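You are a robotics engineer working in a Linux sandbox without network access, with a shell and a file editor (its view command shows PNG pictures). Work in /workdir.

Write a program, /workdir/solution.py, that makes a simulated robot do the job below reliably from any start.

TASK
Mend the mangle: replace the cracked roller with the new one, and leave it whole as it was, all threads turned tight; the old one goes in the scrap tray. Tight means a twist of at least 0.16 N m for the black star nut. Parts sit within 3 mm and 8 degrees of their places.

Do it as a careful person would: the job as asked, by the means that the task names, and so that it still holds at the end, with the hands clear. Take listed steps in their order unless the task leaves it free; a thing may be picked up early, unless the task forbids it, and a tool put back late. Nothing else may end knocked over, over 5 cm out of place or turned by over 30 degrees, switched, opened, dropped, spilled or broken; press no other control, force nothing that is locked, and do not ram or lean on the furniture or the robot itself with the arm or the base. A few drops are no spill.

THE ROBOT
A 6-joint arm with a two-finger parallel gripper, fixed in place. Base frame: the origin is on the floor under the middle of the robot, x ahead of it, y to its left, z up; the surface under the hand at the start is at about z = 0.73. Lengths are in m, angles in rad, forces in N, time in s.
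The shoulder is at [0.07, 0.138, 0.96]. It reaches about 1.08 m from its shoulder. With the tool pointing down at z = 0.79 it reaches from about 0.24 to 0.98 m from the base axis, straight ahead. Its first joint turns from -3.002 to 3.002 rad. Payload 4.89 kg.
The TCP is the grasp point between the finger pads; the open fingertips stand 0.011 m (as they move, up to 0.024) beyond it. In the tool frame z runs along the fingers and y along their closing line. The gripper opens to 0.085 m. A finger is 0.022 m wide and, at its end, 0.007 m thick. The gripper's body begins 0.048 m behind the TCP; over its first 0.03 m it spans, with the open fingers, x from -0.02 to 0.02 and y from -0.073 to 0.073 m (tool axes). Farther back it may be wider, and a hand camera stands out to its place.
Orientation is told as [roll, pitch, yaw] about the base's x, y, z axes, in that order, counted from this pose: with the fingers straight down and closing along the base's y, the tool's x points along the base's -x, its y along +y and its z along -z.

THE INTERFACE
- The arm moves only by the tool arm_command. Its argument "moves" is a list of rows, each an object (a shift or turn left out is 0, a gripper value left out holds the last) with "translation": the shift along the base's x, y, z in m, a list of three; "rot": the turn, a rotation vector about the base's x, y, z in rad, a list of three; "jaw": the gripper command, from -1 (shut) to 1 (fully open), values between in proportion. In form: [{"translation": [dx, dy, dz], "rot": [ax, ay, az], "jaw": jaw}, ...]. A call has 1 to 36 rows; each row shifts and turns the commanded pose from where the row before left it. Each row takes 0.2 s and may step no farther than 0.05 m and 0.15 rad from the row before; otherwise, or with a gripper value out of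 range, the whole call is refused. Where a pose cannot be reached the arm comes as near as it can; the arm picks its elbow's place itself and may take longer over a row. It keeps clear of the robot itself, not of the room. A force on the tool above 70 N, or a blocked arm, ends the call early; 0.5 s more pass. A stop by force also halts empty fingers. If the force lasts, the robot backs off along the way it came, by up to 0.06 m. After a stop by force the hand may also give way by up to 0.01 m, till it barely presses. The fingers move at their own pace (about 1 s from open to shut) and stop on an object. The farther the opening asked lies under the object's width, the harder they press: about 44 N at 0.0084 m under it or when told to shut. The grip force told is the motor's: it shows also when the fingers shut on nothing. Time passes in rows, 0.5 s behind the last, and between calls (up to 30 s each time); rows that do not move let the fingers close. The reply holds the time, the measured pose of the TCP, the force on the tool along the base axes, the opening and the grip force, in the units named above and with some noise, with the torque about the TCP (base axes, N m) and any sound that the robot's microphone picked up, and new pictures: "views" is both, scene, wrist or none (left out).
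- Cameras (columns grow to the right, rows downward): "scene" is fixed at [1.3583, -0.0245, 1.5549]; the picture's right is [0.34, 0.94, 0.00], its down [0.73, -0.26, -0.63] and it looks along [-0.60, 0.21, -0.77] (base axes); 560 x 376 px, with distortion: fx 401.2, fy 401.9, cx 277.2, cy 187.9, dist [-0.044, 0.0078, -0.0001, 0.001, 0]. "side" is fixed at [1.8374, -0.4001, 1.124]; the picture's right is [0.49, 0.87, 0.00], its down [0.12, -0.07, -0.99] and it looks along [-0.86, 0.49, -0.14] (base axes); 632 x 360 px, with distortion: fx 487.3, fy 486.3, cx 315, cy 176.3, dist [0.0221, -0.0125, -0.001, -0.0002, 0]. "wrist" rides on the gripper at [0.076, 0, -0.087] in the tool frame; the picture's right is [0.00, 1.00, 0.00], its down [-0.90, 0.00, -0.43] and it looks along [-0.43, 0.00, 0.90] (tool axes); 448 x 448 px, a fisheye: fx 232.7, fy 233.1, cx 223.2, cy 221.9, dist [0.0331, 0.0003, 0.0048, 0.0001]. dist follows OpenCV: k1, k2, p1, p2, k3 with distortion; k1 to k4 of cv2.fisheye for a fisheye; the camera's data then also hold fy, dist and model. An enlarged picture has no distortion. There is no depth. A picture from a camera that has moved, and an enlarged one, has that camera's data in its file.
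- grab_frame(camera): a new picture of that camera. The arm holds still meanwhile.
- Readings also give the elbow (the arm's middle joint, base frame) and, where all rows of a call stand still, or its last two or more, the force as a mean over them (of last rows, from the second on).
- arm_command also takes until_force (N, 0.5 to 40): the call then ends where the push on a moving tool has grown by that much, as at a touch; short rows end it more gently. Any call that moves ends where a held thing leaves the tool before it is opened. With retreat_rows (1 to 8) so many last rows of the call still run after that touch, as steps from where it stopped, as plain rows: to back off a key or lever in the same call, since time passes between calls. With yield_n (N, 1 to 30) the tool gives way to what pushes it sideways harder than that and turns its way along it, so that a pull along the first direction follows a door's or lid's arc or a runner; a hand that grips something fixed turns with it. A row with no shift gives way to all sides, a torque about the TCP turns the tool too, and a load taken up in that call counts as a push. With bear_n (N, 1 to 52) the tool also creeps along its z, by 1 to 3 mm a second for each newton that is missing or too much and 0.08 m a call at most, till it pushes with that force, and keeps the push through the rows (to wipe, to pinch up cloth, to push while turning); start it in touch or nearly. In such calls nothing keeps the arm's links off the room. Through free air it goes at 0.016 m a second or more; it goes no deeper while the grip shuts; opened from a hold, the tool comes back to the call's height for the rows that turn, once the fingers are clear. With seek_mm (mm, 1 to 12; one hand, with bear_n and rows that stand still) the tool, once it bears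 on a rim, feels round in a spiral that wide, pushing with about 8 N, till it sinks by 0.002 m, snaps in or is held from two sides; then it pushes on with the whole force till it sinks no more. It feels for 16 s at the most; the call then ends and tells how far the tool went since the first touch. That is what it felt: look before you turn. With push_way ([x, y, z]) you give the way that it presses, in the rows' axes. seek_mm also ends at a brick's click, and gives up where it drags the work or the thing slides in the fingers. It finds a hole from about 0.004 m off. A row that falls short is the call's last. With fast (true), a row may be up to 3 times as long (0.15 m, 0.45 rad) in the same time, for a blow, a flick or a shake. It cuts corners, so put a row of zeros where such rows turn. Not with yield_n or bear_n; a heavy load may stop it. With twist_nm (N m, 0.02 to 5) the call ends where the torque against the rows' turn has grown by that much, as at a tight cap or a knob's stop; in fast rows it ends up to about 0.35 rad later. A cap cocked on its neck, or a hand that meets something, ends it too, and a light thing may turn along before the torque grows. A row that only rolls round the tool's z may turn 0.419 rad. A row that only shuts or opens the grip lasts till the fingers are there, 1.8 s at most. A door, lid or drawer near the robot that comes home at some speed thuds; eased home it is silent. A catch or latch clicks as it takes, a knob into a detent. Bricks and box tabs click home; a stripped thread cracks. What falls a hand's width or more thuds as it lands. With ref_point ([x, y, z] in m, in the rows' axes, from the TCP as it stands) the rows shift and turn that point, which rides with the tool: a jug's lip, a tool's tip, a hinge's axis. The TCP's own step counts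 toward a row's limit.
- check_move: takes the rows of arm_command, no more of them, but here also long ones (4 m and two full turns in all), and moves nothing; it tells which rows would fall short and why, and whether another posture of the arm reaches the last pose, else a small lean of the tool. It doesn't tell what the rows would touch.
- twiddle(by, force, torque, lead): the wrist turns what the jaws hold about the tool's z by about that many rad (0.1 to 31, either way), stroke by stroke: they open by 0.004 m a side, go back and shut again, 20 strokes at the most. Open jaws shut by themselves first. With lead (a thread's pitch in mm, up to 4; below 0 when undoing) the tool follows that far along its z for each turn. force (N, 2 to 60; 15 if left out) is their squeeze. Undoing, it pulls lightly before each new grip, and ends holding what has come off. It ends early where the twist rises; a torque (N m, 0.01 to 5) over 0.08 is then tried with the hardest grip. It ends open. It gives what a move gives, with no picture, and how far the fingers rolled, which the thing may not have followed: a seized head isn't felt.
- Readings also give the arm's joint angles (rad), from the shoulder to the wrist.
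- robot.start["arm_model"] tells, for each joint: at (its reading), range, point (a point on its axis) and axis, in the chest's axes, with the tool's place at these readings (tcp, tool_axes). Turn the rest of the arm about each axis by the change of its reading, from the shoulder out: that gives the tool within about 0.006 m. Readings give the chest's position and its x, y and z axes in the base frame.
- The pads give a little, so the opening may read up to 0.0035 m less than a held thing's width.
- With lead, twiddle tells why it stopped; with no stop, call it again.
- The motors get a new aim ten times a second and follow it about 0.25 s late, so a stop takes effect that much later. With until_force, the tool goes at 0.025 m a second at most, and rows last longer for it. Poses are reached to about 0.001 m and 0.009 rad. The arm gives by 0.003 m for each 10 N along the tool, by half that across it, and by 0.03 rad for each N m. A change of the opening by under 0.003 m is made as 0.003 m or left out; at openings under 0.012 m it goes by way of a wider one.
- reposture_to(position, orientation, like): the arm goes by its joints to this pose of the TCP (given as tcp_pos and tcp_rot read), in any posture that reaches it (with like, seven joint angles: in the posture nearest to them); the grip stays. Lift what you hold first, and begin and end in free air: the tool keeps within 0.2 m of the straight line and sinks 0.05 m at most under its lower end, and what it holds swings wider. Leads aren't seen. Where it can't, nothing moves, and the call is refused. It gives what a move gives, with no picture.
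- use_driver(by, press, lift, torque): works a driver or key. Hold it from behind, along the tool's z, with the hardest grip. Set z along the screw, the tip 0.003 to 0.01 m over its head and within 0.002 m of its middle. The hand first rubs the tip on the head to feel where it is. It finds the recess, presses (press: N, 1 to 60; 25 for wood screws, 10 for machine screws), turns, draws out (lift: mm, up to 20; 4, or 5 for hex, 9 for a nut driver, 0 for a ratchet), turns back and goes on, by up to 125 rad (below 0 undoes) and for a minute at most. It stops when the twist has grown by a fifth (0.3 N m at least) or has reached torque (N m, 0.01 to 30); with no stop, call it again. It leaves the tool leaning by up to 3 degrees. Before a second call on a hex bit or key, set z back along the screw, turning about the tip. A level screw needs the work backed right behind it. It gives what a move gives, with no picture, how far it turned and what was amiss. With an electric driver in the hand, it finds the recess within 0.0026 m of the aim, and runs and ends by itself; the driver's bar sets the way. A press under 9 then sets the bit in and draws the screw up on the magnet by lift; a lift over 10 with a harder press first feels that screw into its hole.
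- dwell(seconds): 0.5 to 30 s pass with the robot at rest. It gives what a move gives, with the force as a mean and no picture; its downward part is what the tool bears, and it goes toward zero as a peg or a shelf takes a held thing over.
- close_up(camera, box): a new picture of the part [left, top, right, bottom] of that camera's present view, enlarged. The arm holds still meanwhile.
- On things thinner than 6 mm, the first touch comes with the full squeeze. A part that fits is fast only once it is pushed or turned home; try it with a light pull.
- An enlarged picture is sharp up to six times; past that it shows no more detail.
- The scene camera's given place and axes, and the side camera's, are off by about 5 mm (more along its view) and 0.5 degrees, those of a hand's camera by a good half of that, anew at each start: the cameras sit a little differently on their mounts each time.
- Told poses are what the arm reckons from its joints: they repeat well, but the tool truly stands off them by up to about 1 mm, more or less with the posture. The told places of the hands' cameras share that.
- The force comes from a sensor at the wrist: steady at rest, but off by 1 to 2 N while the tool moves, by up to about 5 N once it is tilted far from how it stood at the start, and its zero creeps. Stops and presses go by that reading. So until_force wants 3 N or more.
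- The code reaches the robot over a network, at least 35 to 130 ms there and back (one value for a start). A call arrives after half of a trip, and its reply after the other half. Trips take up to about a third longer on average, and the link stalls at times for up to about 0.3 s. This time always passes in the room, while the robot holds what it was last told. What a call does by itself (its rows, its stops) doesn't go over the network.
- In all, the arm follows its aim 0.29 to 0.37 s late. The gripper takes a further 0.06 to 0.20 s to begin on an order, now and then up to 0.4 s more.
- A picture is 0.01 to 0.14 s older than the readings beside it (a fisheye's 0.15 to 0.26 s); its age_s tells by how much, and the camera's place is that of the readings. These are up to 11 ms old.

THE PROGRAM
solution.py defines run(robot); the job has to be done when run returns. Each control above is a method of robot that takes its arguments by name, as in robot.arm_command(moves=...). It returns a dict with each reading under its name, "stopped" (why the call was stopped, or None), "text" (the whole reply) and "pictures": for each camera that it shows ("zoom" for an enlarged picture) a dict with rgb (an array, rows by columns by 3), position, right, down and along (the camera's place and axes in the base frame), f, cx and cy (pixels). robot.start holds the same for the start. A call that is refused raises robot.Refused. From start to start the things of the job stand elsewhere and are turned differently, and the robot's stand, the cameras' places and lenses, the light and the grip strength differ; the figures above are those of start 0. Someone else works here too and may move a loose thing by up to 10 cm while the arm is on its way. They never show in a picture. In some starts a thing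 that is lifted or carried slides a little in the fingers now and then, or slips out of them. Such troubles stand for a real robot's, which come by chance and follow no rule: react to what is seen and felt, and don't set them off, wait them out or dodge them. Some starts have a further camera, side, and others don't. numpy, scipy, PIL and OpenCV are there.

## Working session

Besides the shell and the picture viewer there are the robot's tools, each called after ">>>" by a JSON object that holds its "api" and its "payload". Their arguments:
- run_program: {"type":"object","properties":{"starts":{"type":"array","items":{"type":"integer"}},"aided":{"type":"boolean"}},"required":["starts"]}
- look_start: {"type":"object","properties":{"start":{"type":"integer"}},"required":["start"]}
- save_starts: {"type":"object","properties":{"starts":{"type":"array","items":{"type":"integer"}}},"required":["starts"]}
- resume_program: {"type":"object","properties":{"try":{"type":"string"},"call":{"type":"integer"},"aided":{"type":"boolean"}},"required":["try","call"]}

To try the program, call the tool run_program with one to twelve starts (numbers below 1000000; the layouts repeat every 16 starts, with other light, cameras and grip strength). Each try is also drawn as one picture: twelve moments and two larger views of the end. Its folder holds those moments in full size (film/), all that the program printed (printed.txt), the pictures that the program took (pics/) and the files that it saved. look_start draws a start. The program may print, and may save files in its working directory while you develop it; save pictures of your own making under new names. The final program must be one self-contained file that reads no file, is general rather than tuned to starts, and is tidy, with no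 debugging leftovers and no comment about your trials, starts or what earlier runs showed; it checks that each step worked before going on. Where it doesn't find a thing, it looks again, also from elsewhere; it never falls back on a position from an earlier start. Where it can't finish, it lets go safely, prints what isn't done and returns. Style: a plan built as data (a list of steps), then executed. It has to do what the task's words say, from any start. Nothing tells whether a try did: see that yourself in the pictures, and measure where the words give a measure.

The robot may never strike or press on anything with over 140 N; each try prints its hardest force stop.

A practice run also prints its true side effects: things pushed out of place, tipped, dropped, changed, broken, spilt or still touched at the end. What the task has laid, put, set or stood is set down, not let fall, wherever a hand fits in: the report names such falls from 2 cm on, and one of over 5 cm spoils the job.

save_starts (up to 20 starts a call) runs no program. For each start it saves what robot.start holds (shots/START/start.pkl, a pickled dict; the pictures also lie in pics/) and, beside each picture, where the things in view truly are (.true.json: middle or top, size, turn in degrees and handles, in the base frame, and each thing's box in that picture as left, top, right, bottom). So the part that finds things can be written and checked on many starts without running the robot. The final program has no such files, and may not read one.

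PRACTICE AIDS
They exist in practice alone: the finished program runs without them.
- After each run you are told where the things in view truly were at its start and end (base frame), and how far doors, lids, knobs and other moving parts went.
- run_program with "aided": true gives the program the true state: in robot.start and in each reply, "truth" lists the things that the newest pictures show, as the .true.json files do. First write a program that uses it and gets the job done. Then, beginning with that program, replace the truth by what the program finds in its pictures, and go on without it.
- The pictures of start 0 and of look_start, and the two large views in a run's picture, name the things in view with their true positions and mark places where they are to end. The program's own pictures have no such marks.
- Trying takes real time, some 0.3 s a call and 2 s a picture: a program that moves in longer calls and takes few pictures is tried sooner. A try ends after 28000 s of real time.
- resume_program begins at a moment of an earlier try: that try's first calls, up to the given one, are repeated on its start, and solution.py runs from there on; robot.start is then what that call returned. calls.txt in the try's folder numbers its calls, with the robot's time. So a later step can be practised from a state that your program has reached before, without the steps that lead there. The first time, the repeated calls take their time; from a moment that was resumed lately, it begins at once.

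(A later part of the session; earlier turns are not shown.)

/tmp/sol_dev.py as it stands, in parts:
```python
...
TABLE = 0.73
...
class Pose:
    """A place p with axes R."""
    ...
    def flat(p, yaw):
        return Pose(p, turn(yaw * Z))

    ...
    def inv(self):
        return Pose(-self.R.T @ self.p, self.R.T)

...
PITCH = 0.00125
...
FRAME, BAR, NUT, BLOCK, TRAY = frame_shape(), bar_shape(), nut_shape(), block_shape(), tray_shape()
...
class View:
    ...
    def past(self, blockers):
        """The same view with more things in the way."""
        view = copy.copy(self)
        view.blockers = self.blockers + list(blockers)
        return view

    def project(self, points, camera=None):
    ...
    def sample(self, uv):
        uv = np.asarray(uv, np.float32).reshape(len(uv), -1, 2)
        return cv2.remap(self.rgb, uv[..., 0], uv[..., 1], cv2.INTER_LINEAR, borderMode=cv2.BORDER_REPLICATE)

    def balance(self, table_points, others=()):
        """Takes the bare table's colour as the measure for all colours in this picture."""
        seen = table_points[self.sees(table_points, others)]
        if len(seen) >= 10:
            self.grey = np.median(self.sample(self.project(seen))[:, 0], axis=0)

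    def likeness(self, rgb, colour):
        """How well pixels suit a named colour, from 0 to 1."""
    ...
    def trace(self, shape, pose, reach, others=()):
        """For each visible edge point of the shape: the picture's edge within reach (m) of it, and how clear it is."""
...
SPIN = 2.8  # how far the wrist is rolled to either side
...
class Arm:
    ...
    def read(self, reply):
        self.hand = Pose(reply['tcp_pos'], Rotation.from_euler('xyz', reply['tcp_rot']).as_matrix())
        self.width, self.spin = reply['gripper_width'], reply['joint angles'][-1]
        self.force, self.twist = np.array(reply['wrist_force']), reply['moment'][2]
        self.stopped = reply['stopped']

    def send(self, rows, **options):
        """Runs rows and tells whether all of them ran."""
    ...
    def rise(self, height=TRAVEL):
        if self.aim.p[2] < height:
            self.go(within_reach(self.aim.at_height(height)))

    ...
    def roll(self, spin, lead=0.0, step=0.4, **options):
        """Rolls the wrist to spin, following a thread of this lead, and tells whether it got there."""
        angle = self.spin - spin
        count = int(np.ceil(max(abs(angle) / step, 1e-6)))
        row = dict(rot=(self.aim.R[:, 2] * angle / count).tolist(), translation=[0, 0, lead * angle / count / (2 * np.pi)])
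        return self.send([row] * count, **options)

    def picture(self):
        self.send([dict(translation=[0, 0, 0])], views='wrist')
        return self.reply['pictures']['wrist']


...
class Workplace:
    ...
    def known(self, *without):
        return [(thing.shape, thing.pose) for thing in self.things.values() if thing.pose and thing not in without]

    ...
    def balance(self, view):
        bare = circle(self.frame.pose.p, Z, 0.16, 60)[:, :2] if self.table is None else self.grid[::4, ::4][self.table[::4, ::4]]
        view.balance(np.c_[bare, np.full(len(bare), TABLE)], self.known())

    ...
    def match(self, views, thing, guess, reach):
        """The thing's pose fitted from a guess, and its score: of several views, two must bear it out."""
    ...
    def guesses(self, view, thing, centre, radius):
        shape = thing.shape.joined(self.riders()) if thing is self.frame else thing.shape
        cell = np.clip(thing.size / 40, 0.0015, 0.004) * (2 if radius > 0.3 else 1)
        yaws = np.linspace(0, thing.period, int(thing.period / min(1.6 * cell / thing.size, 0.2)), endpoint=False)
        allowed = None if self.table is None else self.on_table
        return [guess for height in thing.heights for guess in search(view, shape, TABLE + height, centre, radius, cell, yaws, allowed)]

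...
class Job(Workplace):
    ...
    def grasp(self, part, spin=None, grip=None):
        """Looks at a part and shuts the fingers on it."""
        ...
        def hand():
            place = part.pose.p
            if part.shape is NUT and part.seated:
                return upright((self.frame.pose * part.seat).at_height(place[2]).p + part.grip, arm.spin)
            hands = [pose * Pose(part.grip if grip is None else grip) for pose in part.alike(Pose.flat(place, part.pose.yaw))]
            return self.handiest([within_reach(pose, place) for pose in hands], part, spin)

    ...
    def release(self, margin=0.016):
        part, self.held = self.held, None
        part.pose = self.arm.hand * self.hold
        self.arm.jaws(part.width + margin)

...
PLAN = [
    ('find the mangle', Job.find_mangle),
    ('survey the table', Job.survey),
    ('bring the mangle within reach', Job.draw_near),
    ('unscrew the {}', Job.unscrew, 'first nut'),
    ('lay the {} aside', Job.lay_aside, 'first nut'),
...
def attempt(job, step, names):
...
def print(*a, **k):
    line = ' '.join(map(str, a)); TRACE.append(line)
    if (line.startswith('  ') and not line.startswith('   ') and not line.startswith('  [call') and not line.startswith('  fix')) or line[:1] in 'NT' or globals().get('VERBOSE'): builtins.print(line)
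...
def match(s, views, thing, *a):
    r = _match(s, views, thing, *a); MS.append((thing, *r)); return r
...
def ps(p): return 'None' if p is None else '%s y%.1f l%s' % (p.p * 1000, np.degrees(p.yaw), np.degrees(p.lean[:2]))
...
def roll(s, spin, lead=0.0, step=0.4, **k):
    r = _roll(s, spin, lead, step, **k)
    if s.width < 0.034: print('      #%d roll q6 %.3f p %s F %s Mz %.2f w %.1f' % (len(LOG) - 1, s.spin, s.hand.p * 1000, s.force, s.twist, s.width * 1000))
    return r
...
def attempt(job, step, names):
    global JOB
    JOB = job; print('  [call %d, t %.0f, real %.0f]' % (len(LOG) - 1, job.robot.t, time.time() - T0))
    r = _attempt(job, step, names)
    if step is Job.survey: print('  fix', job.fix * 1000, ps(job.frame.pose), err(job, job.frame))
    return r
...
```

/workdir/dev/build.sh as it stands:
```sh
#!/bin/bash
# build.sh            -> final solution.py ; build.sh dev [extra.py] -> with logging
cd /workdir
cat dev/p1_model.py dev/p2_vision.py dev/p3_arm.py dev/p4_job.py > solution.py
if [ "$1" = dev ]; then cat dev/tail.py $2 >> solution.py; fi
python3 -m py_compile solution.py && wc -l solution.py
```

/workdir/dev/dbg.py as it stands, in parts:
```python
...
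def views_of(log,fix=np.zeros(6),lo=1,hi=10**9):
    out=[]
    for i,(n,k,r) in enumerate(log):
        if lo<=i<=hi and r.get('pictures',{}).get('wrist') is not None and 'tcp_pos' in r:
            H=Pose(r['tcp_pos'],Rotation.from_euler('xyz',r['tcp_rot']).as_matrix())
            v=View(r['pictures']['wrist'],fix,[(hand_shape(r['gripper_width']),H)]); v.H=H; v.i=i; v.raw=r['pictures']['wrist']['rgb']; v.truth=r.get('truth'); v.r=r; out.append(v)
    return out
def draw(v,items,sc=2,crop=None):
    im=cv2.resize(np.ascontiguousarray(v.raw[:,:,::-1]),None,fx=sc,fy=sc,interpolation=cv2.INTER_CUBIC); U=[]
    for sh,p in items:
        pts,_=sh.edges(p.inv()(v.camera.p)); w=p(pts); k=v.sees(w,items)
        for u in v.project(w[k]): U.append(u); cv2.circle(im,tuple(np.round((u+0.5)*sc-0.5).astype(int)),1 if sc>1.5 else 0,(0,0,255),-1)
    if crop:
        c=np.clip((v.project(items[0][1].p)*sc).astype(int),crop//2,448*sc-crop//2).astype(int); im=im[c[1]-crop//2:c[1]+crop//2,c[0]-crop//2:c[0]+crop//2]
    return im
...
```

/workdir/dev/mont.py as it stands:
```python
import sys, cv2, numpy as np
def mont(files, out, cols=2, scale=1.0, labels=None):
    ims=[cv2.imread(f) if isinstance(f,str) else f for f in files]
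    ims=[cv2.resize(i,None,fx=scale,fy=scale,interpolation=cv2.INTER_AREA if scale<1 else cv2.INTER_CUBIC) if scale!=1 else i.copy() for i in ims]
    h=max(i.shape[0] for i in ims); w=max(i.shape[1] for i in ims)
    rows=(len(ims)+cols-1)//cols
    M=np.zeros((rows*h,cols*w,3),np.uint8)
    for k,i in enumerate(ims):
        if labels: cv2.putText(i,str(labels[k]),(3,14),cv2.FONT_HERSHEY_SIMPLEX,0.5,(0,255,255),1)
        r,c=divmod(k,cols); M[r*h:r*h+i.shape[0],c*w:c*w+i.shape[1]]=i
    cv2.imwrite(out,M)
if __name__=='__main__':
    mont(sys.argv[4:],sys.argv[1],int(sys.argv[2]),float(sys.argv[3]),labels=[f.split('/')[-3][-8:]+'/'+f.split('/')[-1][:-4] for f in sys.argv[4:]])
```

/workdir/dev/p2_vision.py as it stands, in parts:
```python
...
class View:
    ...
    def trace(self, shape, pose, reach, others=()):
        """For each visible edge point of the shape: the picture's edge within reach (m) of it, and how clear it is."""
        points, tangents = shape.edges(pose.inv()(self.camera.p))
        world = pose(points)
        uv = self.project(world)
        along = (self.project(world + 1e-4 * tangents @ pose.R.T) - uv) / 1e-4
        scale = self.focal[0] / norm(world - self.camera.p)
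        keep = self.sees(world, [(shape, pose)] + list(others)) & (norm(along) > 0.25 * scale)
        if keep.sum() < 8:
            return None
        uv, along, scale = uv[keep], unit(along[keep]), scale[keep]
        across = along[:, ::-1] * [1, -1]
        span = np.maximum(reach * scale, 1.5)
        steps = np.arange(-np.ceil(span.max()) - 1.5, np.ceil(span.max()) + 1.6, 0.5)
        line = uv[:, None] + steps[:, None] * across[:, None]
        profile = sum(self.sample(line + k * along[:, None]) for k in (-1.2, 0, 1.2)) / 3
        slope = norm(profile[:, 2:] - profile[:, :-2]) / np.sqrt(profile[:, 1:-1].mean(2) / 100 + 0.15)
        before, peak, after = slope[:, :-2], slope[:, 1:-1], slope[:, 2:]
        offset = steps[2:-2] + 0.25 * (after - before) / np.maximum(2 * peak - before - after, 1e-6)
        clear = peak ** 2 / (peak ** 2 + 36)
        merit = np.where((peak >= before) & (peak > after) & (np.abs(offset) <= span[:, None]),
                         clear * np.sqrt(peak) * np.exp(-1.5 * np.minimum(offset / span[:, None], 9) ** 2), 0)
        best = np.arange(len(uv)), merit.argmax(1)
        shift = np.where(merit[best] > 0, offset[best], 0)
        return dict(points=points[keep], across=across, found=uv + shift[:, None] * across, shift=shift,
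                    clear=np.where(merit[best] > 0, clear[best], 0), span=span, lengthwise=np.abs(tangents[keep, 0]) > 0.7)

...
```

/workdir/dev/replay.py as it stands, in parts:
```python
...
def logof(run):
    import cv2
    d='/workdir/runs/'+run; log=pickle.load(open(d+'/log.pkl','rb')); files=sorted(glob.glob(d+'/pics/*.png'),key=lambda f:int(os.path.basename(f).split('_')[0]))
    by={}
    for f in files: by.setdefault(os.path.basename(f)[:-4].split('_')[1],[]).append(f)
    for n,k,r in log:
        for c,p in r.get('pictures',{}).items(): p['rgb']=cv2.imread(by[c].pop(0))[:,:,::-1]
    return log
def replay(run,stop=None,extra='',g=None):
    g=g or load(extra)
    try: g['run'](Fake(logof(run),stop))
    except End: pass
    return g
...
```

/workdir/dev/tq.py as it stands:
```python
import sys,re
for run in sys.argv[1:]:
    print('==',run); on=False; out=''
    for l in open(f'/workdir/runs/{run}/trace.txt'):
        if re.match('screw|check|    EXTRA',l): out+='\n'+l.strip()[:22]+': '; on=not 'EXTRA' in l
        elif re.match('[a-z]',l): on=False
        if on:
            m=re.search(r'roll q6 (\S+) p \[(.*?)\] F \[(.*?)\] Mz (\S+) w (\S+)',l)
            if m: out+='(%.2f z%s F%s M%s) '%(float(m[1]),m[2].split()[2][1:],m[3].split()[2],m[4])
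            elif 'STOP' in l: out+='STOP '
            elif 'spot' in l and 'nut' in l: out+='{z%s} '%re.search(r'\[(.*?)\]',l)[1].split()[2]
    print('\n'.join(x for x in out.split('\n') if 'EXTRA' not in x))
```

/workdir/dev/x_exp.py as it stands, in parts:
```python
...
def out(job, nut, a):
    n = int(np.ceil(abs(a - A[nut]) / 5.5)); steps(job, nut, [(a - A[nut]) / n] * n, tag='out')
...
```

```bash
cd /workdir; cat dev/t6.py; ls runs/009_start0 runs/010_start1; grep -v '^      ' runs/012_start21/trace.txt | sed -n 1,75p | cut -c1-175
```

```text
from dbg import *
class R: pass
def show(j,extra=()):
    im=np.zeros(j.table.shape+(3,),np.uint8); im[j.table]=(120,90,60); im[radius_of(j.grid)>0.87]//=2
    im[j.covered(j.known())]=(0,160,0)
    for sh,p in extra: im[j.covered([(sh,p)]),2]=255
    return im
def plan(j):
    ex=[]; t=time.time()
    if max(radius_of(j.frame.pose(n.seat.p)) for n in j.nuts)>0.885:
        goal=j.stand_for_mangle(0.04,0.86); print('  goal',ps(goal),ps(j.home)); j.put(j.frame,goal); print('  back',ps(j.stand_for_mangle(0.005,np.inf)))
    for part in (*j.nuts,j.bar,*j.blocks):
        part.seated=False; taken=j.known(part)
        if j.bar.seated: taken.append((BAR,j.free_spot(j.bar,taken)))
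        p=j.free_spot(part,taken); print('   ',part.name,ps(p)[:30],'room %.3f'%j.room(taken)(p.p),'edge %.3f'%j.room([])(p.p)); part.pose=p; ex.append((part.shape,p))
    print('   t',time.time()-t); return ex
if __name__=='__main__':
  ims=[]
  for run,T in (('009_start0',(.9294,.1411,19.6)),('010_start12',(.8776,-.0608,-13)),('010_start14',(.4697,-.615,-73.6)),('009_start6',(.4785,.626,32)),('010_start5',(.764,.1515,0)),('010_start1',(.463,-.4305,7))):
    r=R(); r.start=pickle.load(open('shots/0/start.pkl','rb')); j=Job(r); print(run)
    vs=pic_views(run); vs=vs[:12] if run[:3]=='009' else vs[:11]
    j.put(j.frame,Pose.flat([T[0],T[1],TABLE],np.radians(T[2]))); j.home=j.frame.pose
    for v in vs: j.balance(v)
    p,fix=fit(vs[2:],FRAME,j.frame.pose,reach=0.01,others=RID,fix=np.zeros(6))
    for v in vs: v.correct(fix)
    j.map_table(vs)
    for th in (j.new,j.tray): j.spot(vs[:7],th,0.55)
    j.map_table(vs)
    try: ex=plan(j)
    except Trouble as e: print(e); ex=[]
    ims.append(show(j,ex))
  mont(ims,'dev/m.png',3,1.8)
runs/009_start0:
calls.txt
film
film.png
pics
printed.txt
solution.py

runs/010_start1:
calls.txt
film
film.png
pics
printed.txt
solution.py
find the mangle
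  [call 0, t 0, real 0]
    #3 spot mangle ok 0.78/0.34 n5 [762.2 147.3 730. ] y0.4 l[-0.  0.] ERR [-1.8 -4.7 -0. ] yaw 0.4 tilt 0 1.4s
survey the table
  [call 3, t 7, real 11]
    #17 spot mangle ok 0.66/0.00 n1 [764.9 146.6 730. ] y-0.1 l[-0.  0.] ERR [ 0.9 -5.4 -0. ] yaw -0.1 tilt 0 0.2s
    #17 spot mangle ok 0.71/0.00 n2 [760.9 152.4 730. ] y0.1 l[0. 0.] ERR [-3.1  0.4 -0. ] yaw 0.1 tilt 0 1.0s
    #17 spot mangle ok 0.63/0.06 n3 [766.4 154.3 730. ] y0.5 l[ 0. -0.] ERR [ 2.4  2.3 -0. ] yaw 0.5 tilt 0 1.3s
    #17 spot mangle ok 0.60/0.00 n1 [766.4 152.4 730. ] y0.4 l[ 0. -0.] ERR [ 2.4  0.4 -0. ] yaw 0.4 tilt 0 0.1s
    #17 spot mangle ok 0.52/0.00 n1 [763.3 153.8 730. ] y0.7 l[0. 0.] ERR [-0.7  1.8 -0. ] yaw 0.7 tilt 0 0.1s
    #17 spot mangle ok 0.67/0.00 n1 [762.9 151.  730. ] y0.2 l[0. 0.] ERR [-1.1 -1.  -0. ] yaw 0.2 tilt 0 0.1s
    #17 spot mangle ok 0.53/0.00 n1 [764.7 149.  730. ] y0.6 l[ 0. -0.] ERR [ 0.7 -3.  -0. ] yaw 0.6 tilt 0 0.2s
    #17 spot new roller ok 0.54/0.48 n10 [882.1 380.6 756.6] y144.2 l[-0. -0.] ERR [ 0.1 -4.4 -0.4] yaw -4.8 tilt 0 7.9s
    #17 spot scrap tray ok 0.68/0.13 n10 [516.2 516.7 730. ] y122.6 l[ 0. -0.] (no truth) 2.4s
  fix [ -0.4  -0.   -0.7 -10.   -3.1   2.8] [764.2 151.5 730. ] y0.2 l[-0.  0.] ERR [ 0.2 -0.5 -0. ] yaw 0.2 tilt 0
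bring the mangle within reach
  [call 17, t 38, real 61]
unscrew the first nut
  [call 17, t 38, real 61]
    #20 spot mangle ok 0.69/0.00 n1 [764.3 151.1 730. ] y-0.0 l[-0.  0.] ERR [ 0.3 -0.9 -0. ] yaw -0.0 tilt 0 0.1s
    #20 spot first nut ok 0.75/0.00 n4 [644.6 151.  845.5] y0.6 l[-0.2 -0. ] ERR [ 0.6  0.  -0.5] yaw 0.6 tilt 0 0.2s
lay the first nut aside
  [call 56, t 136, real 225]
    #59 held first nut 0.59 n4 [  0.5  -0.3 -21.4] y-73.5 l[0.1 0.3] moved [ 0.3 -0.3 -0. ] ERR [-0.1 -0.3 -0.7] yaw -0.3 tilt 0
    #61 held first nut 0.56 n4 [  0.2  -0.4 -21.5] y-73.6 l[0.1 0.4] moved [-0.2 -0.  -0.1] ERR [ 0.3  0.4 -0.5] yaw -0.4 tilt 0
    #64 held first nut 0.59 n4 [  0.2  -0.5 -21.5] y-70.4 l[0.2 0.4] moved [-0.1 -0.2 -0. ] ERR [ 0.3  0.4 -1.1] yaw 2.3 tilt 0
    #67 spot first nut ok 0.56/0.00 n4 [684.2  31.2 736.9] y58.8 l[-0.3  0.2] ERR [ 0.2  0.2 -1.1] yaw -2.2 tilt 0 0.1s
unscrew the second nut
  [call 67, t 151, real 252]
    #70 spot mangle ok 0.59/0.00 n1 [764.6 151.1 730. ] y0.3 l[-0.  0.] ERR [ 0.6 -0.9 -0. ] yaw 0.3 tilt 0 0.1s
    #70 spot second nut ok 0.61/0.00 n4 [884.8 152.  845.7] y0.5 l[-0.4  0.1] ERR [ 0.8  0.  -0.3] yaw 0.5 tilt 0 0.1s
lay the second nut aside
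  [call 106, t 238, real 401]
    #109 held second nut 0.54 n4 [ -0.2  -0.2 -21.4] y-71.5 l[0.2 0.5] moved [ 0.1 -0.2  0. ] ERR [-0.2  0.3 -1.1] yaw 3.7 tilt 0
    #111 held second nut 0.59 n4 [ -0.5  -0.3 -21.6] y-74.5 l[0.2 0.7] moved [-0.3 -0.1 -0.1] ERR [ 0.3  0.2 -0.6] yaw 0.2 tilt 1
    #114 held second nut 0.69 n4 [ -0.5  -0.2 -21.6] y-76.1 l[0.3 0.8] moved [ 0.   0.1 -0. ] ERR [ 0.6  0.1 -0.8] yaw -1.3 tilt 1
    #117 spot second nut ok 0.59/0.00 n4 [884.5  31.2 737.1] y60.1 l[-0.5  0. ] ERR [ 0.5  0.2 -0.9] yaw 0.1 tilt 0 0.1s
lay the spring bar aside
  [call 117, t 254, real 428]
    #120 spot mangle ok 0.65/0.00 n1 [764.5 151.4 730. ] y0.1 l[-0.  0.] ERR [ 0.5 -0.6 -0. ] yaw 0.1 tilt 0 0.1s
    #120 spot spring bar ok 0.90/0.00 n1 [764.8 151.9 831.6] y-0.1 l[-0.3  0.4] ERR [ 0.8 -0.1 -0.4] yaw -0.1 tilt 3 0.1s
    #127 held spring bar 0.83 n1 [ 11.4  -0.3 -19.8] y-0.0 l[0.  0.1] moved [-0.4 -0.3 -0.1] ERR [ 0.1 -0.1 -0.1] yaw -0.8 tilt 1
    #129 held spring bar 0.78 n1 [ 11.3  -0.2 -19.8] y0.0 l[0.  0.1] moved [-0.1  0.1  0. ] ERR [ 0.2 -0.1 -0.1] yaw -0.9 tilt 1
    #132 held spring bar 0.94 n1 [ 11.6  -0.3 -19.8] y-0.1 l[ 0.  -0.1] moved [ 0.3 -0.1 -0. ] ERR [ 0.6 -0.7  0.2] yaw 0.0 tilt 0
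    #135 spot spring bar ok 0.94/0.00 n1 [734.8 271.3 736. ] y-0.0 l[ 0.1 -0. ] ERR [ 0.8 -0.7  0. ] yaw -0.0 tilt 0 0.0s
lay the first block aside
  [call 135, t 284, real 470]
    #138 spot mangle ok 0.68/0.00 n1 [764.7 150.2 730. ] y-0.3 l[-0.  0.] ERR [ 0.7 -1.8 -0. ] yaw -0.3 tilt 0 0.1s
    #138 spot first block ok 0.80/0.00 n1 [669.4 151.2 813. ] y1.1 l[-1.6 -0.1] ERR [ 0.4  0.2 -0. ] yaw 1.1 tilt 4 0.1s
    #140 spot mangle ok 0.69/0.00 n1 [764.6 150.4 730. ] y-0.2 l[-0.  0.] ERR [ 0.6 -1.6 -0. ] yaw -0.2 tilt 0 0.1s
    #140 spot first block ok 0.80/0.00 n1 [669.3 151.3 813.1] y0.2 l[-2.4  0.4] ERR [0.3 0.3 0.1] yaw 0.2 tilt 4 0.1s
    #147 held first block 0.82 n1 [  0.1  -0.4 -26.5] y0.1 l[-0.2  1.2] moved [ 0.1 -0.4 -0.1] ERR [-0.3 -0.6  0.4] yaw -0.1 tilt 3
    #149 held first block 0.82 n1 [  0.2  -0.6 -26.6] y0.0 l[-0.3  1.3] moved [ 0.1 -0.2 -0.1] ERR [ 0.1 -0.6  0.8] yaw -0.2 tilt 3
    #152 held first block 0.82 n1 [ -0.1  -0.3 -26.6] y-0.1 l[-0.5  1.4] moved [-0.3  0.3  0. ] ERR [ 0.2 -0.3  0.8] yaw -0.2 tilt 2
    #155 spot first block ok 0.85/0.00 n1 [764.1  31.7 743.5] y-0.7 l[-0.3  0.6] ERR [ 0.1 -0.3  0.5] yaw -0.7 tilt 0 0.0s
lay the second block aside
  [call 155, t 313, real 511]
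    #158 spot mangle ok 0.67/0.00 n1 [764.6 151.8 730. ] y0.1 l[-0.  0.] ERR [ 0.6 -0.2 -0. ] yaw 0.1 tilt 0 0.1s
    #158 spot second block ok 0.84/0.00 n1 [859.1 152.7 812.9] y0.7 l[-1.6  0.5] ERR [ 0.1 -0.3  0.9] yaw 0.7 tilt 4 0.1s
    #160 spot mangle ok 0.66/0.00 n1 [764.7 151.3 730. ] y0.2 l[-0.  0.] ERR [ 0.7 -0.7 -0. ] yaw 0.2 tilt 0 0.1s
    #160 spot second block ok 0.82/0.00 n1 [859.1 152.3 813. ] y0.6 l[-2.   0.7] ERR [ 0.1 -0.7  1. ] yaw 0.6 tilt 4 0.1s
    #167 held second block 0.84 n1 [ -0.3  -0.1 -26.7] y0.0 l[-0.1  1.2] moved [ 0.1 -0.1 -0.1] ERR [ 0.2 -0.6  0.6] yaw 0.1 tilt 2
    #169 held second block 0.82 n1 [ -0.3  -0.2 -26.8] y-0.0 l[-0.1  1.1] moved [ 0.  -0.1 -0.1] ERR [-0.3 -0.6  0.6] yaw 0.1 tilt 2
    #172 held second block 0.78 n1 [ -0.6  -0.4 -26.7] y-0.2 l[-0.2  1.6] moved [-0.4 -0.1  0. ] ERR [-0.3 -0.5  0.6] yaw -0.1 tilt 2
    #175 spot second block ok 0.84/0.00 n1 [824.  -28.1 743.6] y-0.3 l[0.  0.7] ERR [-0.  -0.1  0.6] yaw -0.3 tilt 0 0.0s
put the cracked roller in the scrap tray
  [call 175, t 343, real 552]
    #178 spot mangle ok 0.55/0.00 n1 [764.8 151.2 730. ] y-0.2 l[-0.  0.] ERR [ 0.8 -0.8 -0. ] yaw -0.2 tilt 0 0.1s
    #178 spot cracked roller ok 0.78/0.00 n1 [764.6 150.4 790.1] y-0.1 l[0.  0.7] ERR [ 0.6 -0.6  0.1] yaw -0.1 tilt 3 0.1s
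    #180 spot mangle ok 0.53/0.00 n1 [764.5 151.  730. ] y-0.0 l[-0.  0.] ERR [ 0.5 -1.  -0. ] yaw -0.0 tilt 0 0.1s
    #180 spot cracked roller ok 0.78/0.00 n1 [764.4 150.2 790.6] y0.0 l[0. 0.] ERR [ 0.4 -0.8  0.6] yaw 0.0 tilt 3 0.1s
    #187 held cracked roller 0.77 n1 [ -0.7  -0.3 -13.5] y-0.2 l[-0.  -0.2] moved [-0.7 -0.3 -0.1] ERR [0.8 0.  0.7] yaw -0.8 tilt 3
    #187 spot scrap tray ok 0.47/0.32 n5 [513.1 517.3 730. ] y122.2 l[ 0. -0.] ERR [  2.1  -2.7 -15. ] yaw -0.8 tilt 0 0.4s
    #189 held cracked roller 0.78 n1 [ -0.9  -0.3 -13.5] y-0.2 l[ 0.  -0.3] moved [-0.3  0.  -0. ] ERR [0.5 0.1 1. ] yaw -0.8 tilt 3
    #189 spot scrap tray ok 0.55/0.00 n1 [511.5 519.2 730. ] y122.3 l[ 0. -0.] ERR [  0.5  -0.8 -15. ] yaw -0.7 tilt 0 0.0s
```

```bash
cd /workdir; cat > dev/t8.py <<'E'
from dbg import *
def fixof(run): return np.array([float(x) for x in open(f'/workdir/runs/{run}/trace.txt').read().split('  fix [')[1].split(']')[0].split()])/1000
def true_tray(log):
    for n,k,r in log:
        for t in r.get('truth') or []:
            if t['name']=='scrap tray' and 'top' in t: return Pose.flat([*t['top'][:2],TABLE],np.radians(t['yaw']))
if __name__=='__main__':
  ims=[];lab=[]
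  for run,ids in (('012_start23',(187,189,193)),('012_start21',(187,189,195)),('012_start19',(3,6,210))):
    log=logof(run); vs=views_of(log,fixof(run)); T=true_tray(log)
    for v in vs:
        if v.i in ids: ims.append(draw(v,[(TRAY,T)],1)); lab.append(run[-2:]+' %d'%v.i)
  mont(ims,'dev/m.png',3,1.15,labels=lab)
E
cd /workdir && python3 dev/t8.py
```

```text
(no output)
```

View /workdir/dev/m.png

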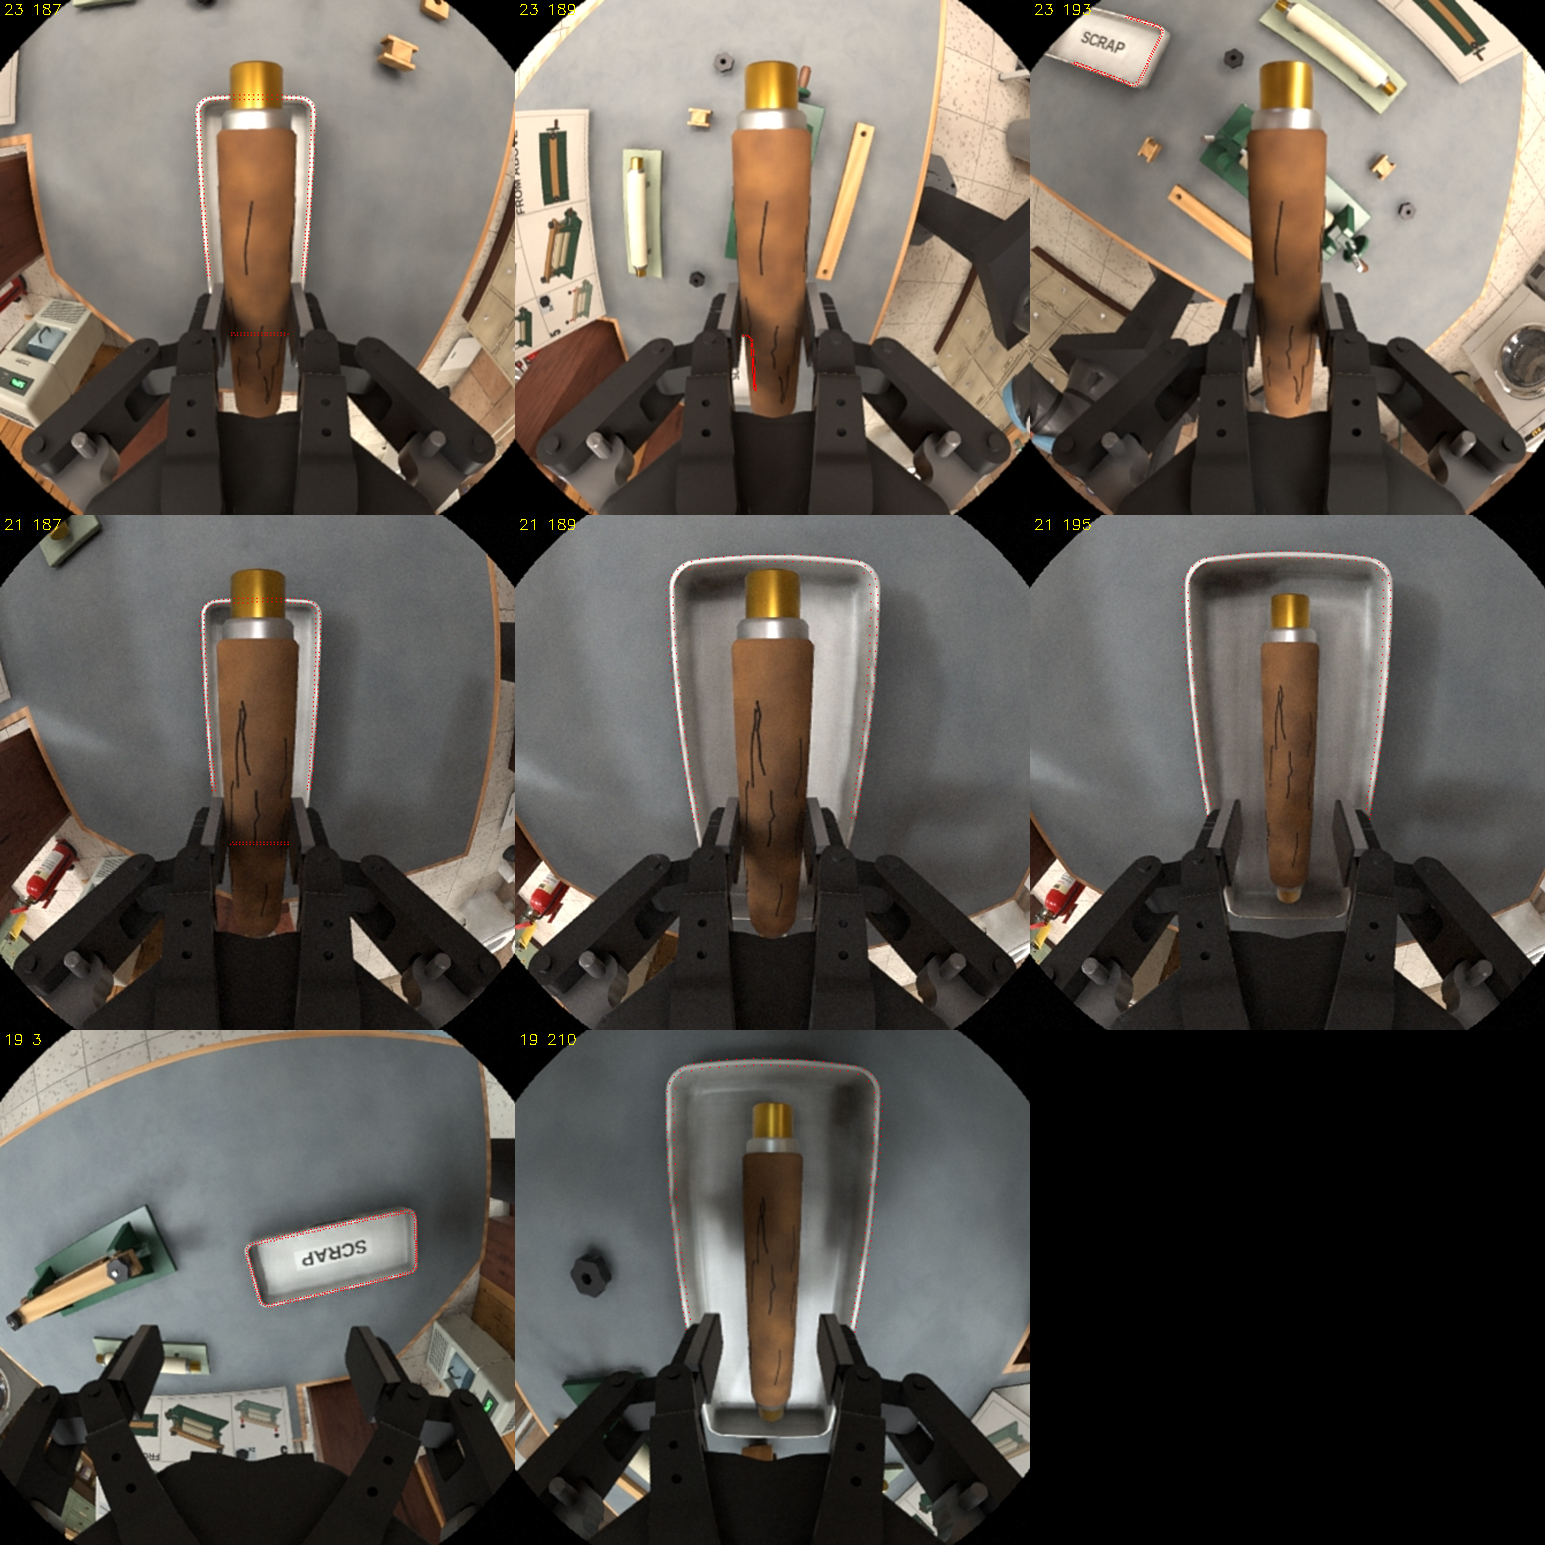

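```bash
cd /workdir; cat > dev/t9.py <<'E'
from t8 import *
g=replay('012_start23',186,g=g) if 0 else None
import io,contextlib
with contextlib.redirect_stdout(io.StringIO()): G=replay('012_start23',187)
j=G['JOB']; log=logof('012_start23'); v=views_of(log,j.fix,187,187)[0]; T=true_tray(log)
j.balance(v); print(v.grey, ps(j.tray.pose), ps(T))
v=v.past(j.known(j.tray))
for s,p in j.guesses(v,j.tray,j.tray.pose.p,0.15):
    sc,q=j.match([v],j.tray,p,0.008); print('%.2f'%s,(T.inv()*p).p*1000,'%.2f'%sc,(T.inv()*q).p*1000)
sc,q=j.match([v],j.tray,T,0.004); print(sc,(T.inv()*q).p*1000)
e=v.trace(TRAY,q,0.001); k=~e['lengthwise']; print(k.sum(), e['clear'][k], e['shift'][k])
print([ (n, v.likeness(v.sample(v.project(T(np.array([p]))))[0],n)) for n,p in (('pale',[0.1,0.04,0.004]),('pale',[-0.1,0.04,0.004]),('table',[0.1,0.08,0]))])
E
python3 dev/t9.py
```

```text
[152.2 147.7 140.5] [ 720.  -316.9  730. ] y50.3 l[-0. -0.] [ 730. -307.  730.] y-130.0 l[0. 0.]
1.02 [62.8 -1.2  0. ] 0.02 [61.1  0.1  0. ]
0.86 [ 48.2 186.4   0. ] 0.07 [ 49.8 186.9  -0. ]
0.84 [73.7 97.7  0. ] 0.02 [69.3 96.6  0. ]
0.78 [  66.8 -108.     0. ] 0.10 [  62.9 -103.6   -0. ]
0.8708289414367781 [ 0.3 -0.1  0. ]
23 [1.  1.  1.  1.  1.  0.9 1.  1.  1.  1.  1.  1.  0.  1.  1.  1.  1.  1.  0.7 0.9 1.  1.  1. ] [-0.4 -0.6  0.1  0.1 -0.  -0.  -0.   0.3  0.3  0.2 -0.1 -0.5  0.  -0.6 -0.1  0.4  0.5  0.5  0.5  0.4  0.5  0.4  0.4]
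[('pale', array([0.8], dtype=float32)), ('pale', array([0.], dtype=float32)), ('table', array([1.], dtype=float32))]
```

```bash
cd /workdir; grep '^X' runs/014_start14/trace.txt | grep -v truth | cut -c1-170 | head -40; python3 dev/tq.py 012_start21 | cut -c1-900; grep -A90 'EXTRA breakaway first' runs/012_start21/trace.txt | grep -o 'Mz \S*' | cut -c4- | tr '\n' ' '; echo; grep -A90 'EXTRA breakaway second' runs/012_start21/trace.txt | grep -o 'Mz \S*' | cut -c4- | tr '\n' ' '
```

```text
X ---- back 4.5
X out second nut 0.00 -> -10.99: -3 R -3
X out first nut 0.00 -> -11.01: -1 R -2
X run in first nut -11.01 -> 1.72 -0.08
X sig first nut 1.72 -> 2.29: 4 4 4 4 4 4 4 3 3 4 4 3
X out first nut 2.29 -> -2.21: R -4
X run in second nut -10.99 -> 4.02 -0.19
X sig second nut 4.02 -> 4.13: 4 12 48
X run in first nut -2.21 -> 2.45 -0.29
X sig first nut 2.45 -> 2.49: 31
X break first nut 2.49 -> 2.26: -25 -28 -28 -28 -28 -27 -27 -28
X again first nut 2.26 -> 2.29: 40
X break second nut 4.13 -> 3.90: -11 -11 -20 -26 -2 -2 -3 -2
X ---- back 1.5
X out second nut 3.90 -> -11.02: -2 R -4 R -2
X out first nut 2.29 -> -11.01: -2 R -2 R -2
X run in first nut -11.01 -> 6.35 -0.29
X sig first nut 6.35 -> 6.43: 20 35
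X out first nut 6.43 -> 4.94: -3
X run in second nut -11.02 -> 7.16 -0.04
X sig second nut 7.16 -> 7.75: 14 16 16 15 15 16 16 17 17 17 18 18
X run in first nut 4.94 -> 5.84 -0.11
X sig first nut 5.84 -> 6.43: 15 15 16 17 17 20 21 20 20 20 23 30
X break first nut 6.43 -> 6.20: -5 -12 -8 -11 -8 -8 -9 -11
X again first nut 6.20 -> 6.73: 15 16 20 21 24 25 23 13 24 22 32
X break second nut 7.75 -> 7.52: -6 -14 -12 -13 -10 -10 -10 -14
X ---- back 2.5
X out second nut 7.52 -> -11.01: -3 R -1 R -3 R -3
X out first nut 6.73 -> -10.99: -3 R -1 R -3 R -3
X run in first nut -10.99 -> 6.73 -0.03
X sig first nut 6.73 -> 6.90: 28 24 13 31
X out first nut 6.90 -> 4.40: R -3
X run in second nut -11.01 -> 7.68 -0.07
X sig second nut 7.68 -> 8.26: 12 13 14 17 14 16 17 17 19 20 20 21
X run in first nut 4.40 -> 5.92 -0.08
X sig first nut 5.92 -> 6.50: 13 16 16 15 15 15 17 18 21 22 19 20
X break first nut 6.50 -> 6.28: 0 -7 -9 -9 -8 -10 -7 -9
X again first nut 6.28 -> 6.72: 9 14 16 17 22 24 29 19 32
X break second nut 8.26 -> 8.03: -14 -23 -22 -24 -24 -22 -26 -21
== 012_start21

screw the first nut do: {z852.4} (2.81 z70.9 F2.6 M0.03) (2.80 z69.3 F1.8 M0.04) (2.80 z67.5 F-0.1 M0.05) (2.81 z66.3 F0.1 M0.04) (2.80 z64.8 F-0.3 M0.04) (2.81 z64. F0.1 M0.04) (2.80 z63.4 F-2.8 M-0.02) STOP (1.80 z63.7 F-0.1 M-0.29) (0.04 z64.1 F-0.2 M0.57) (0.05 z64.1 F-0.1 M0.54) {z843.9} 
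screw the second nut d: {z852.5} (2.80 z70.8 F2. M0.04) (2.80 z69.3 F1.6 M0.04) (2.80 z67.4 F-0.6 M0.03) (2.80 z66.4 F2.3 M0.03) (2.81 z64.7 F-0.5 M0.05) (2.81 z63.4 F-3.1 M-0.01) (2.80 z63.3 F-2.7 M-0.02) STOP (1.20 z63.8 F-0.4 M-0.08) (0.05 z63.8 F-0.5 M0.15) (0.09 z63.8 F-0.5 M0.18) (0.14 z63.8 F0.1 M0.20) (0.18 z63.8 F-0.1 M0.20) (0.22 z63.8 F-0.6 M0.22) (0.26 z63.7 F-0.4 M0.23) (0.29 z63.7 F-0.9 M0.23) (0.32 z63.7 F-0.5 M0.25) (0.35 z63.7 F-0.3 M0.21) (0.39 z63.7 F-0.4 M0.17) (0.44 z63.7 F-0.1 M0.13) (0.49 z63.7 F-0.3 M0.12) (0.55 z63.9 F-0.7 M0.12) (0.61 z63.9 F0.3 M0.08) (0.67 z63.8 F0.4 M0.12) (0.72 z63.8 F-0.7 M0.14) (0.77 z63.8 F-0.4 M0.16) (0.83 z63.8 F0.7 M0.13) (0.88 z63.8 F-0.4 M0.14) (0.93 z63.8 F-0.6 M0.15) (0.98 z63.8 F0.8 M0.12) (1.03 z63.8 F0.9 M0.10) (1.09 z63.7 F1.1 M0.16) (1.15 z63.7 F1.1 M0.15) (1.19 z63.7 F0.2 M0.17) (1.24 z63.7 F0. M0.15) (1.29 z63.7 F-0.3 M0.21)
check that the first n: {z844.} (0.03 z62.5 F0. M0.57) (0.05 z62.4 F0.3 M0.54) {z843.7} 
-0.14 -0.08 -0.11 -0.11 -0.14 -0.16 -0.12 -0.19 -0.26 -0.30 -0.61 -0.62 -0.60 -0.59 -0.45 -0.34 -0.21 -0.26 -0.58 -0.15 -0.13 -0.13 -0.12 -0.12 -0.10 0.08 0.12 0.11 0.11 0.13 0.17 0.15 0.24 0.22 0.26 0.27 0.28 0.29 0.33 0.29 0.32 0.32 0.37 0.36 0.40 0.43 0.39 0.41 0.37 0.45 0.46 0.33 0.52 0.59 0.60 0.59 0.49 0.32 0.21 0.25 0.58 0.65 0.49 0.39 0.20 0.20 0.58 0.62 0.49 0.46 0.36 0.22 0.28 0.56 0.52 -0.21 -0.37 -0.42 -0.42 -0.39 -0.41 -0.35 -0.31 -0.35 -0.38 -0.28 
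-0.21 -0.37 -0.42 -0.42 -0.39 -0.41 -0.35 -0.31 -0.35 -0.38 -0.28 -0.12 -0.41 -0.58 -0.48 -0.36 -0.23 -0.24 -0.58 -0.53 -0.39 -0.28 -0.13 -0.44 -0.56 0.24 0.61 0.51 0.41 0.17 0.16 0.49 0.56 0.45 0.31 0.18 0.34 0.61 0.49 0.36 0.23 0.28 0.62 0.52 0.28 0.29 0.08 0.50 0.58 0.45 0.31 0.01 0.38 0.67 0.48 0.35 0.22 0.25 0.64 0.52 0.39 0.25 0.14 0.51 0.57 0.43 0.32 0.09 0.40 0.56 0.47 0.36 0.22 0.28 0.63 
```

```bash
cd /workdir; grep '^X' runs/014_start14/trace.txt | cut -c1-210 | sed -e "s/'pressure'/P/g; s/'black st'/N/g; s/'wooden s'/B/g" | head -24
cat > dev/x_exp2.py <<'E'
FULL = list(PLAN); PLAN[3:] = []
A = {}
def P(*a): TRACE.append('X ' + ' '.join(map(str, a)))
def tr(job):
    job.arm.picture(); t = job.robot.truth
    P('   truth', [(x['name'][:1], round(x['centre'][2] * 1000), x['tilt']) for x in t if x['name'][:5] in ('black', 'woode', 'press') and 'centre' in x], 'tcp %.1f F %.1f' % (job.arm.hand.p[2] * 1000, job.arm.force[2]))
def hold(job, nut, spin):
    if job.held is nut: return
    if job.held: job.release(); job.arm.rise()
    job.grasp(nut, spin)
def regrip(job, nut, sign):
    s = job.arm.spin; job.regrip(nut, s - sign * np.pi / 3 * int((sign * s + 2.85) / (np.pi / 3)))
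def steps(job, nut, seq, stop=9, tag=''):
    arm = job.arm; hold(job, nut, -2.6 * np.sign(seq[0])); out = []; a0 = A[nut]
    for d in seq:
        if abs(arm.spin + d) > 2.9: regrip(job, nut, np.sign(d)); out.append('R')
        s = arm.spin; arm.roll(s + d, PITCH) if abs(d) > 0.03 else arm.send([dict(rot=[0, 0, -d])]); A[nut] += arm.spin - s; out.append('%.0f' % (arm.twist * 100))
        if arm.twist > stop: break
    P(tag, nut.name, '%.2f -> %.2f:' % (a0, A[nut]), ' '.join(out), '| F %.1f z %.1f' % (arm.force[2], arm.hand.p[2] * 1000))
    return arm.twist > stop
def to(job, nut, a, step=2.6, stop=9):
    n = int(np.ceil(abs(a - A[nut]) / step)); return steps(job, nut, [(a - A[nut]) / n] * n, stop, tag='to')
def run_in(job, nut):
    arm = job.arm; hold(job, nut, -2.6); a0 = A[nut]
    for k in range(6):
        if arm.spin > 0: regrip(job, nut, 1)
        s = arm.spin; ok = arm.roll(SPIN, PITCH, 0.16, twist_nm=0.15); A[nut] += arm.spin - s
        if not ok: break
    P('run in', nut.name, '%.2f -> %.2f' % (a0, A[nut]), arm.twist)
    steps(job, nut, [0.05] * 12, 0.3, 'sig'); tr(job)
BR = [-0.01] * 10 + [-0.05] * 10
def do(job, items):
    for words, step, *names in items: print(words.format(*names)); attempt(job, step, names)
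def bare(job):
    arm = job.arm; n1, n2 = job.nuts
    do(job, FULL[3:8]); attempt(job, Job.install, ['first nut']); A[n1] = 0
    to(job, n1, 20); tr(job)
    for dz in (-0.003, -0.003, -0.003, 0.012, -0.003):
        arm.send([dict(translation=[0, 0, dz])]); steps(job, n1, [0.1] * 3 + [-0.1] * 3, tag='push %.3f' % dz)
    to(job, n1, 33); tr(job)
    to(job, n1, 48, 0.3, 0.3) or to(job, n1, 85, 1.0, 0.3); tr(job)
    steps(job, n1, [0.03] * 8, 0.5, 'more'); steps(job, n1, BR, tag='break'); tr(job)
def fine(job):
    n1, n2 = job.nuts; A[n1] = A[n2] = 0
    to(job, n2, -11); to(job, n1, -11); run_in(job, n1); steps(job, n1, BR, tag='break')
    lock = A[n1] + 0.6
    for level in (0.08, 0.14, 0.2, 0.4):
        to(job, n1, lock - 1.5); to(job, n1, lock - 0.3, 0.3, level)
        steps(job, n1, [0.012] * 60, level, 'up to %.2f' % level); tr(job); steps(job, n1, BR, tag='break')
def slow(job):
    n1, n2 = job.nuts; A[n1] = A[n2] = 0
    tr(job); to(job, n1, 9, 0.1, 0.3); tr(job); to(job, n2, 9, 0.1, 0.3); tr(job)
    for k in range(2):
        for n in (n1, n2): steps(job, n, [0.04] * 25, 0.45, 'cycle'); tr(job)
    for n in (n2, n1): steps(job, n, BR + [-0.2] * 6, tag='break'); tr(job)
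def extra(job):
    k = int(np.argmin([abs(job.home.p[1] - y) for y in (0.152, -0.615, 0.109, 0.626, -0.56, 0.183)]))
    [bare, fine, slow][k // 2](job)
    job.release(); job.arm.rise()
E
dev/build.sh dev dev/x_exp2.py
```

```text
X ---- back 4.5
X    truth [(P, [0.799, 0.827], 3), (P, [0.799, 0.826], 3), (B, [0.825, 0.838], 3), (N, [0.838, 0.854], 0), (N, [0.838, 0.854], 0)]
X out second nut 0.00 -> -10.99: -3 R -3
X    truth [(P, [0.799, 0.827], 3), (P, [0.799, 0.826], 3), (B, [0.825, 0.838], 3), (N, [0.838, 0.854], 0), (N, [0.84, 0.856], 0)]
X out first nut 0.00 -> -11.01: -1 R -2
X run in first nut -11.01 -> 1.72 -0.08
X sig first nut 1.72 -> 2.29: 4 4 4 4 4 4 4 3 3 4 4 3
X out first nut 2.29 -> -2.21: R -4
X    truth [(P, [0.799, 0.826], 2), (P, [0.799, 0.826], 2), (B, [0.825, 0.838], 2), (N, [0.839, 0.855], 0), (N, [0.84, 0.856], 0)]
X run in second nut -10.99 -> 4.02 -0.19
X sig second nut 4.02 -> 4.13: 4 12 48
X    truth [(P, [0.799, 0.826], 1), (P, [0.799, 0.826], 1), (B, [0.825, 0.838], 1), (N, [0.839, 0.855], 0), (N, [0.838, 0.854], 0)]
X run in first nut -2.21 -> 2.45 -0.29
X sig first nut 2.45 -> 2.49: 31
X break first nut 2.49 -> 2.26: -25 -28 -28 -28 -28 -27 -27 -28
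X again first nut 2.26 -> 2.29: 40
X    truth [(P, [0.799, 0.826], 1), (P, [0.799, 0.826], 1), (B, [0.825, 0.838], 1), (N, [0.838, 0.854], 0), (N, [0.838, 0.854], 0)]
X break second nut 4.13 -> 3.90: -11 -11 -20 -26 -2 -2 -3 -2
X ---- back 1.5
X out second nut 3.90 -> -11.02: -2 R -4 R -2
X    truth [(P, [0.799, 0.826], 1), (P, [0.799, 0.826], 1), (B, [0.825, 0.838], 1), (N, [0.838, 0.854], 0), (N, [0.841, 0.857], 0)]
X out first nut 2.29 -> -11.01: -2 R -2 R -2
X run in first nut -11.01 -> 6.35 -0.29
X sig first nut 6.35 -> 6.43: 20 35
1318 solution.py
```

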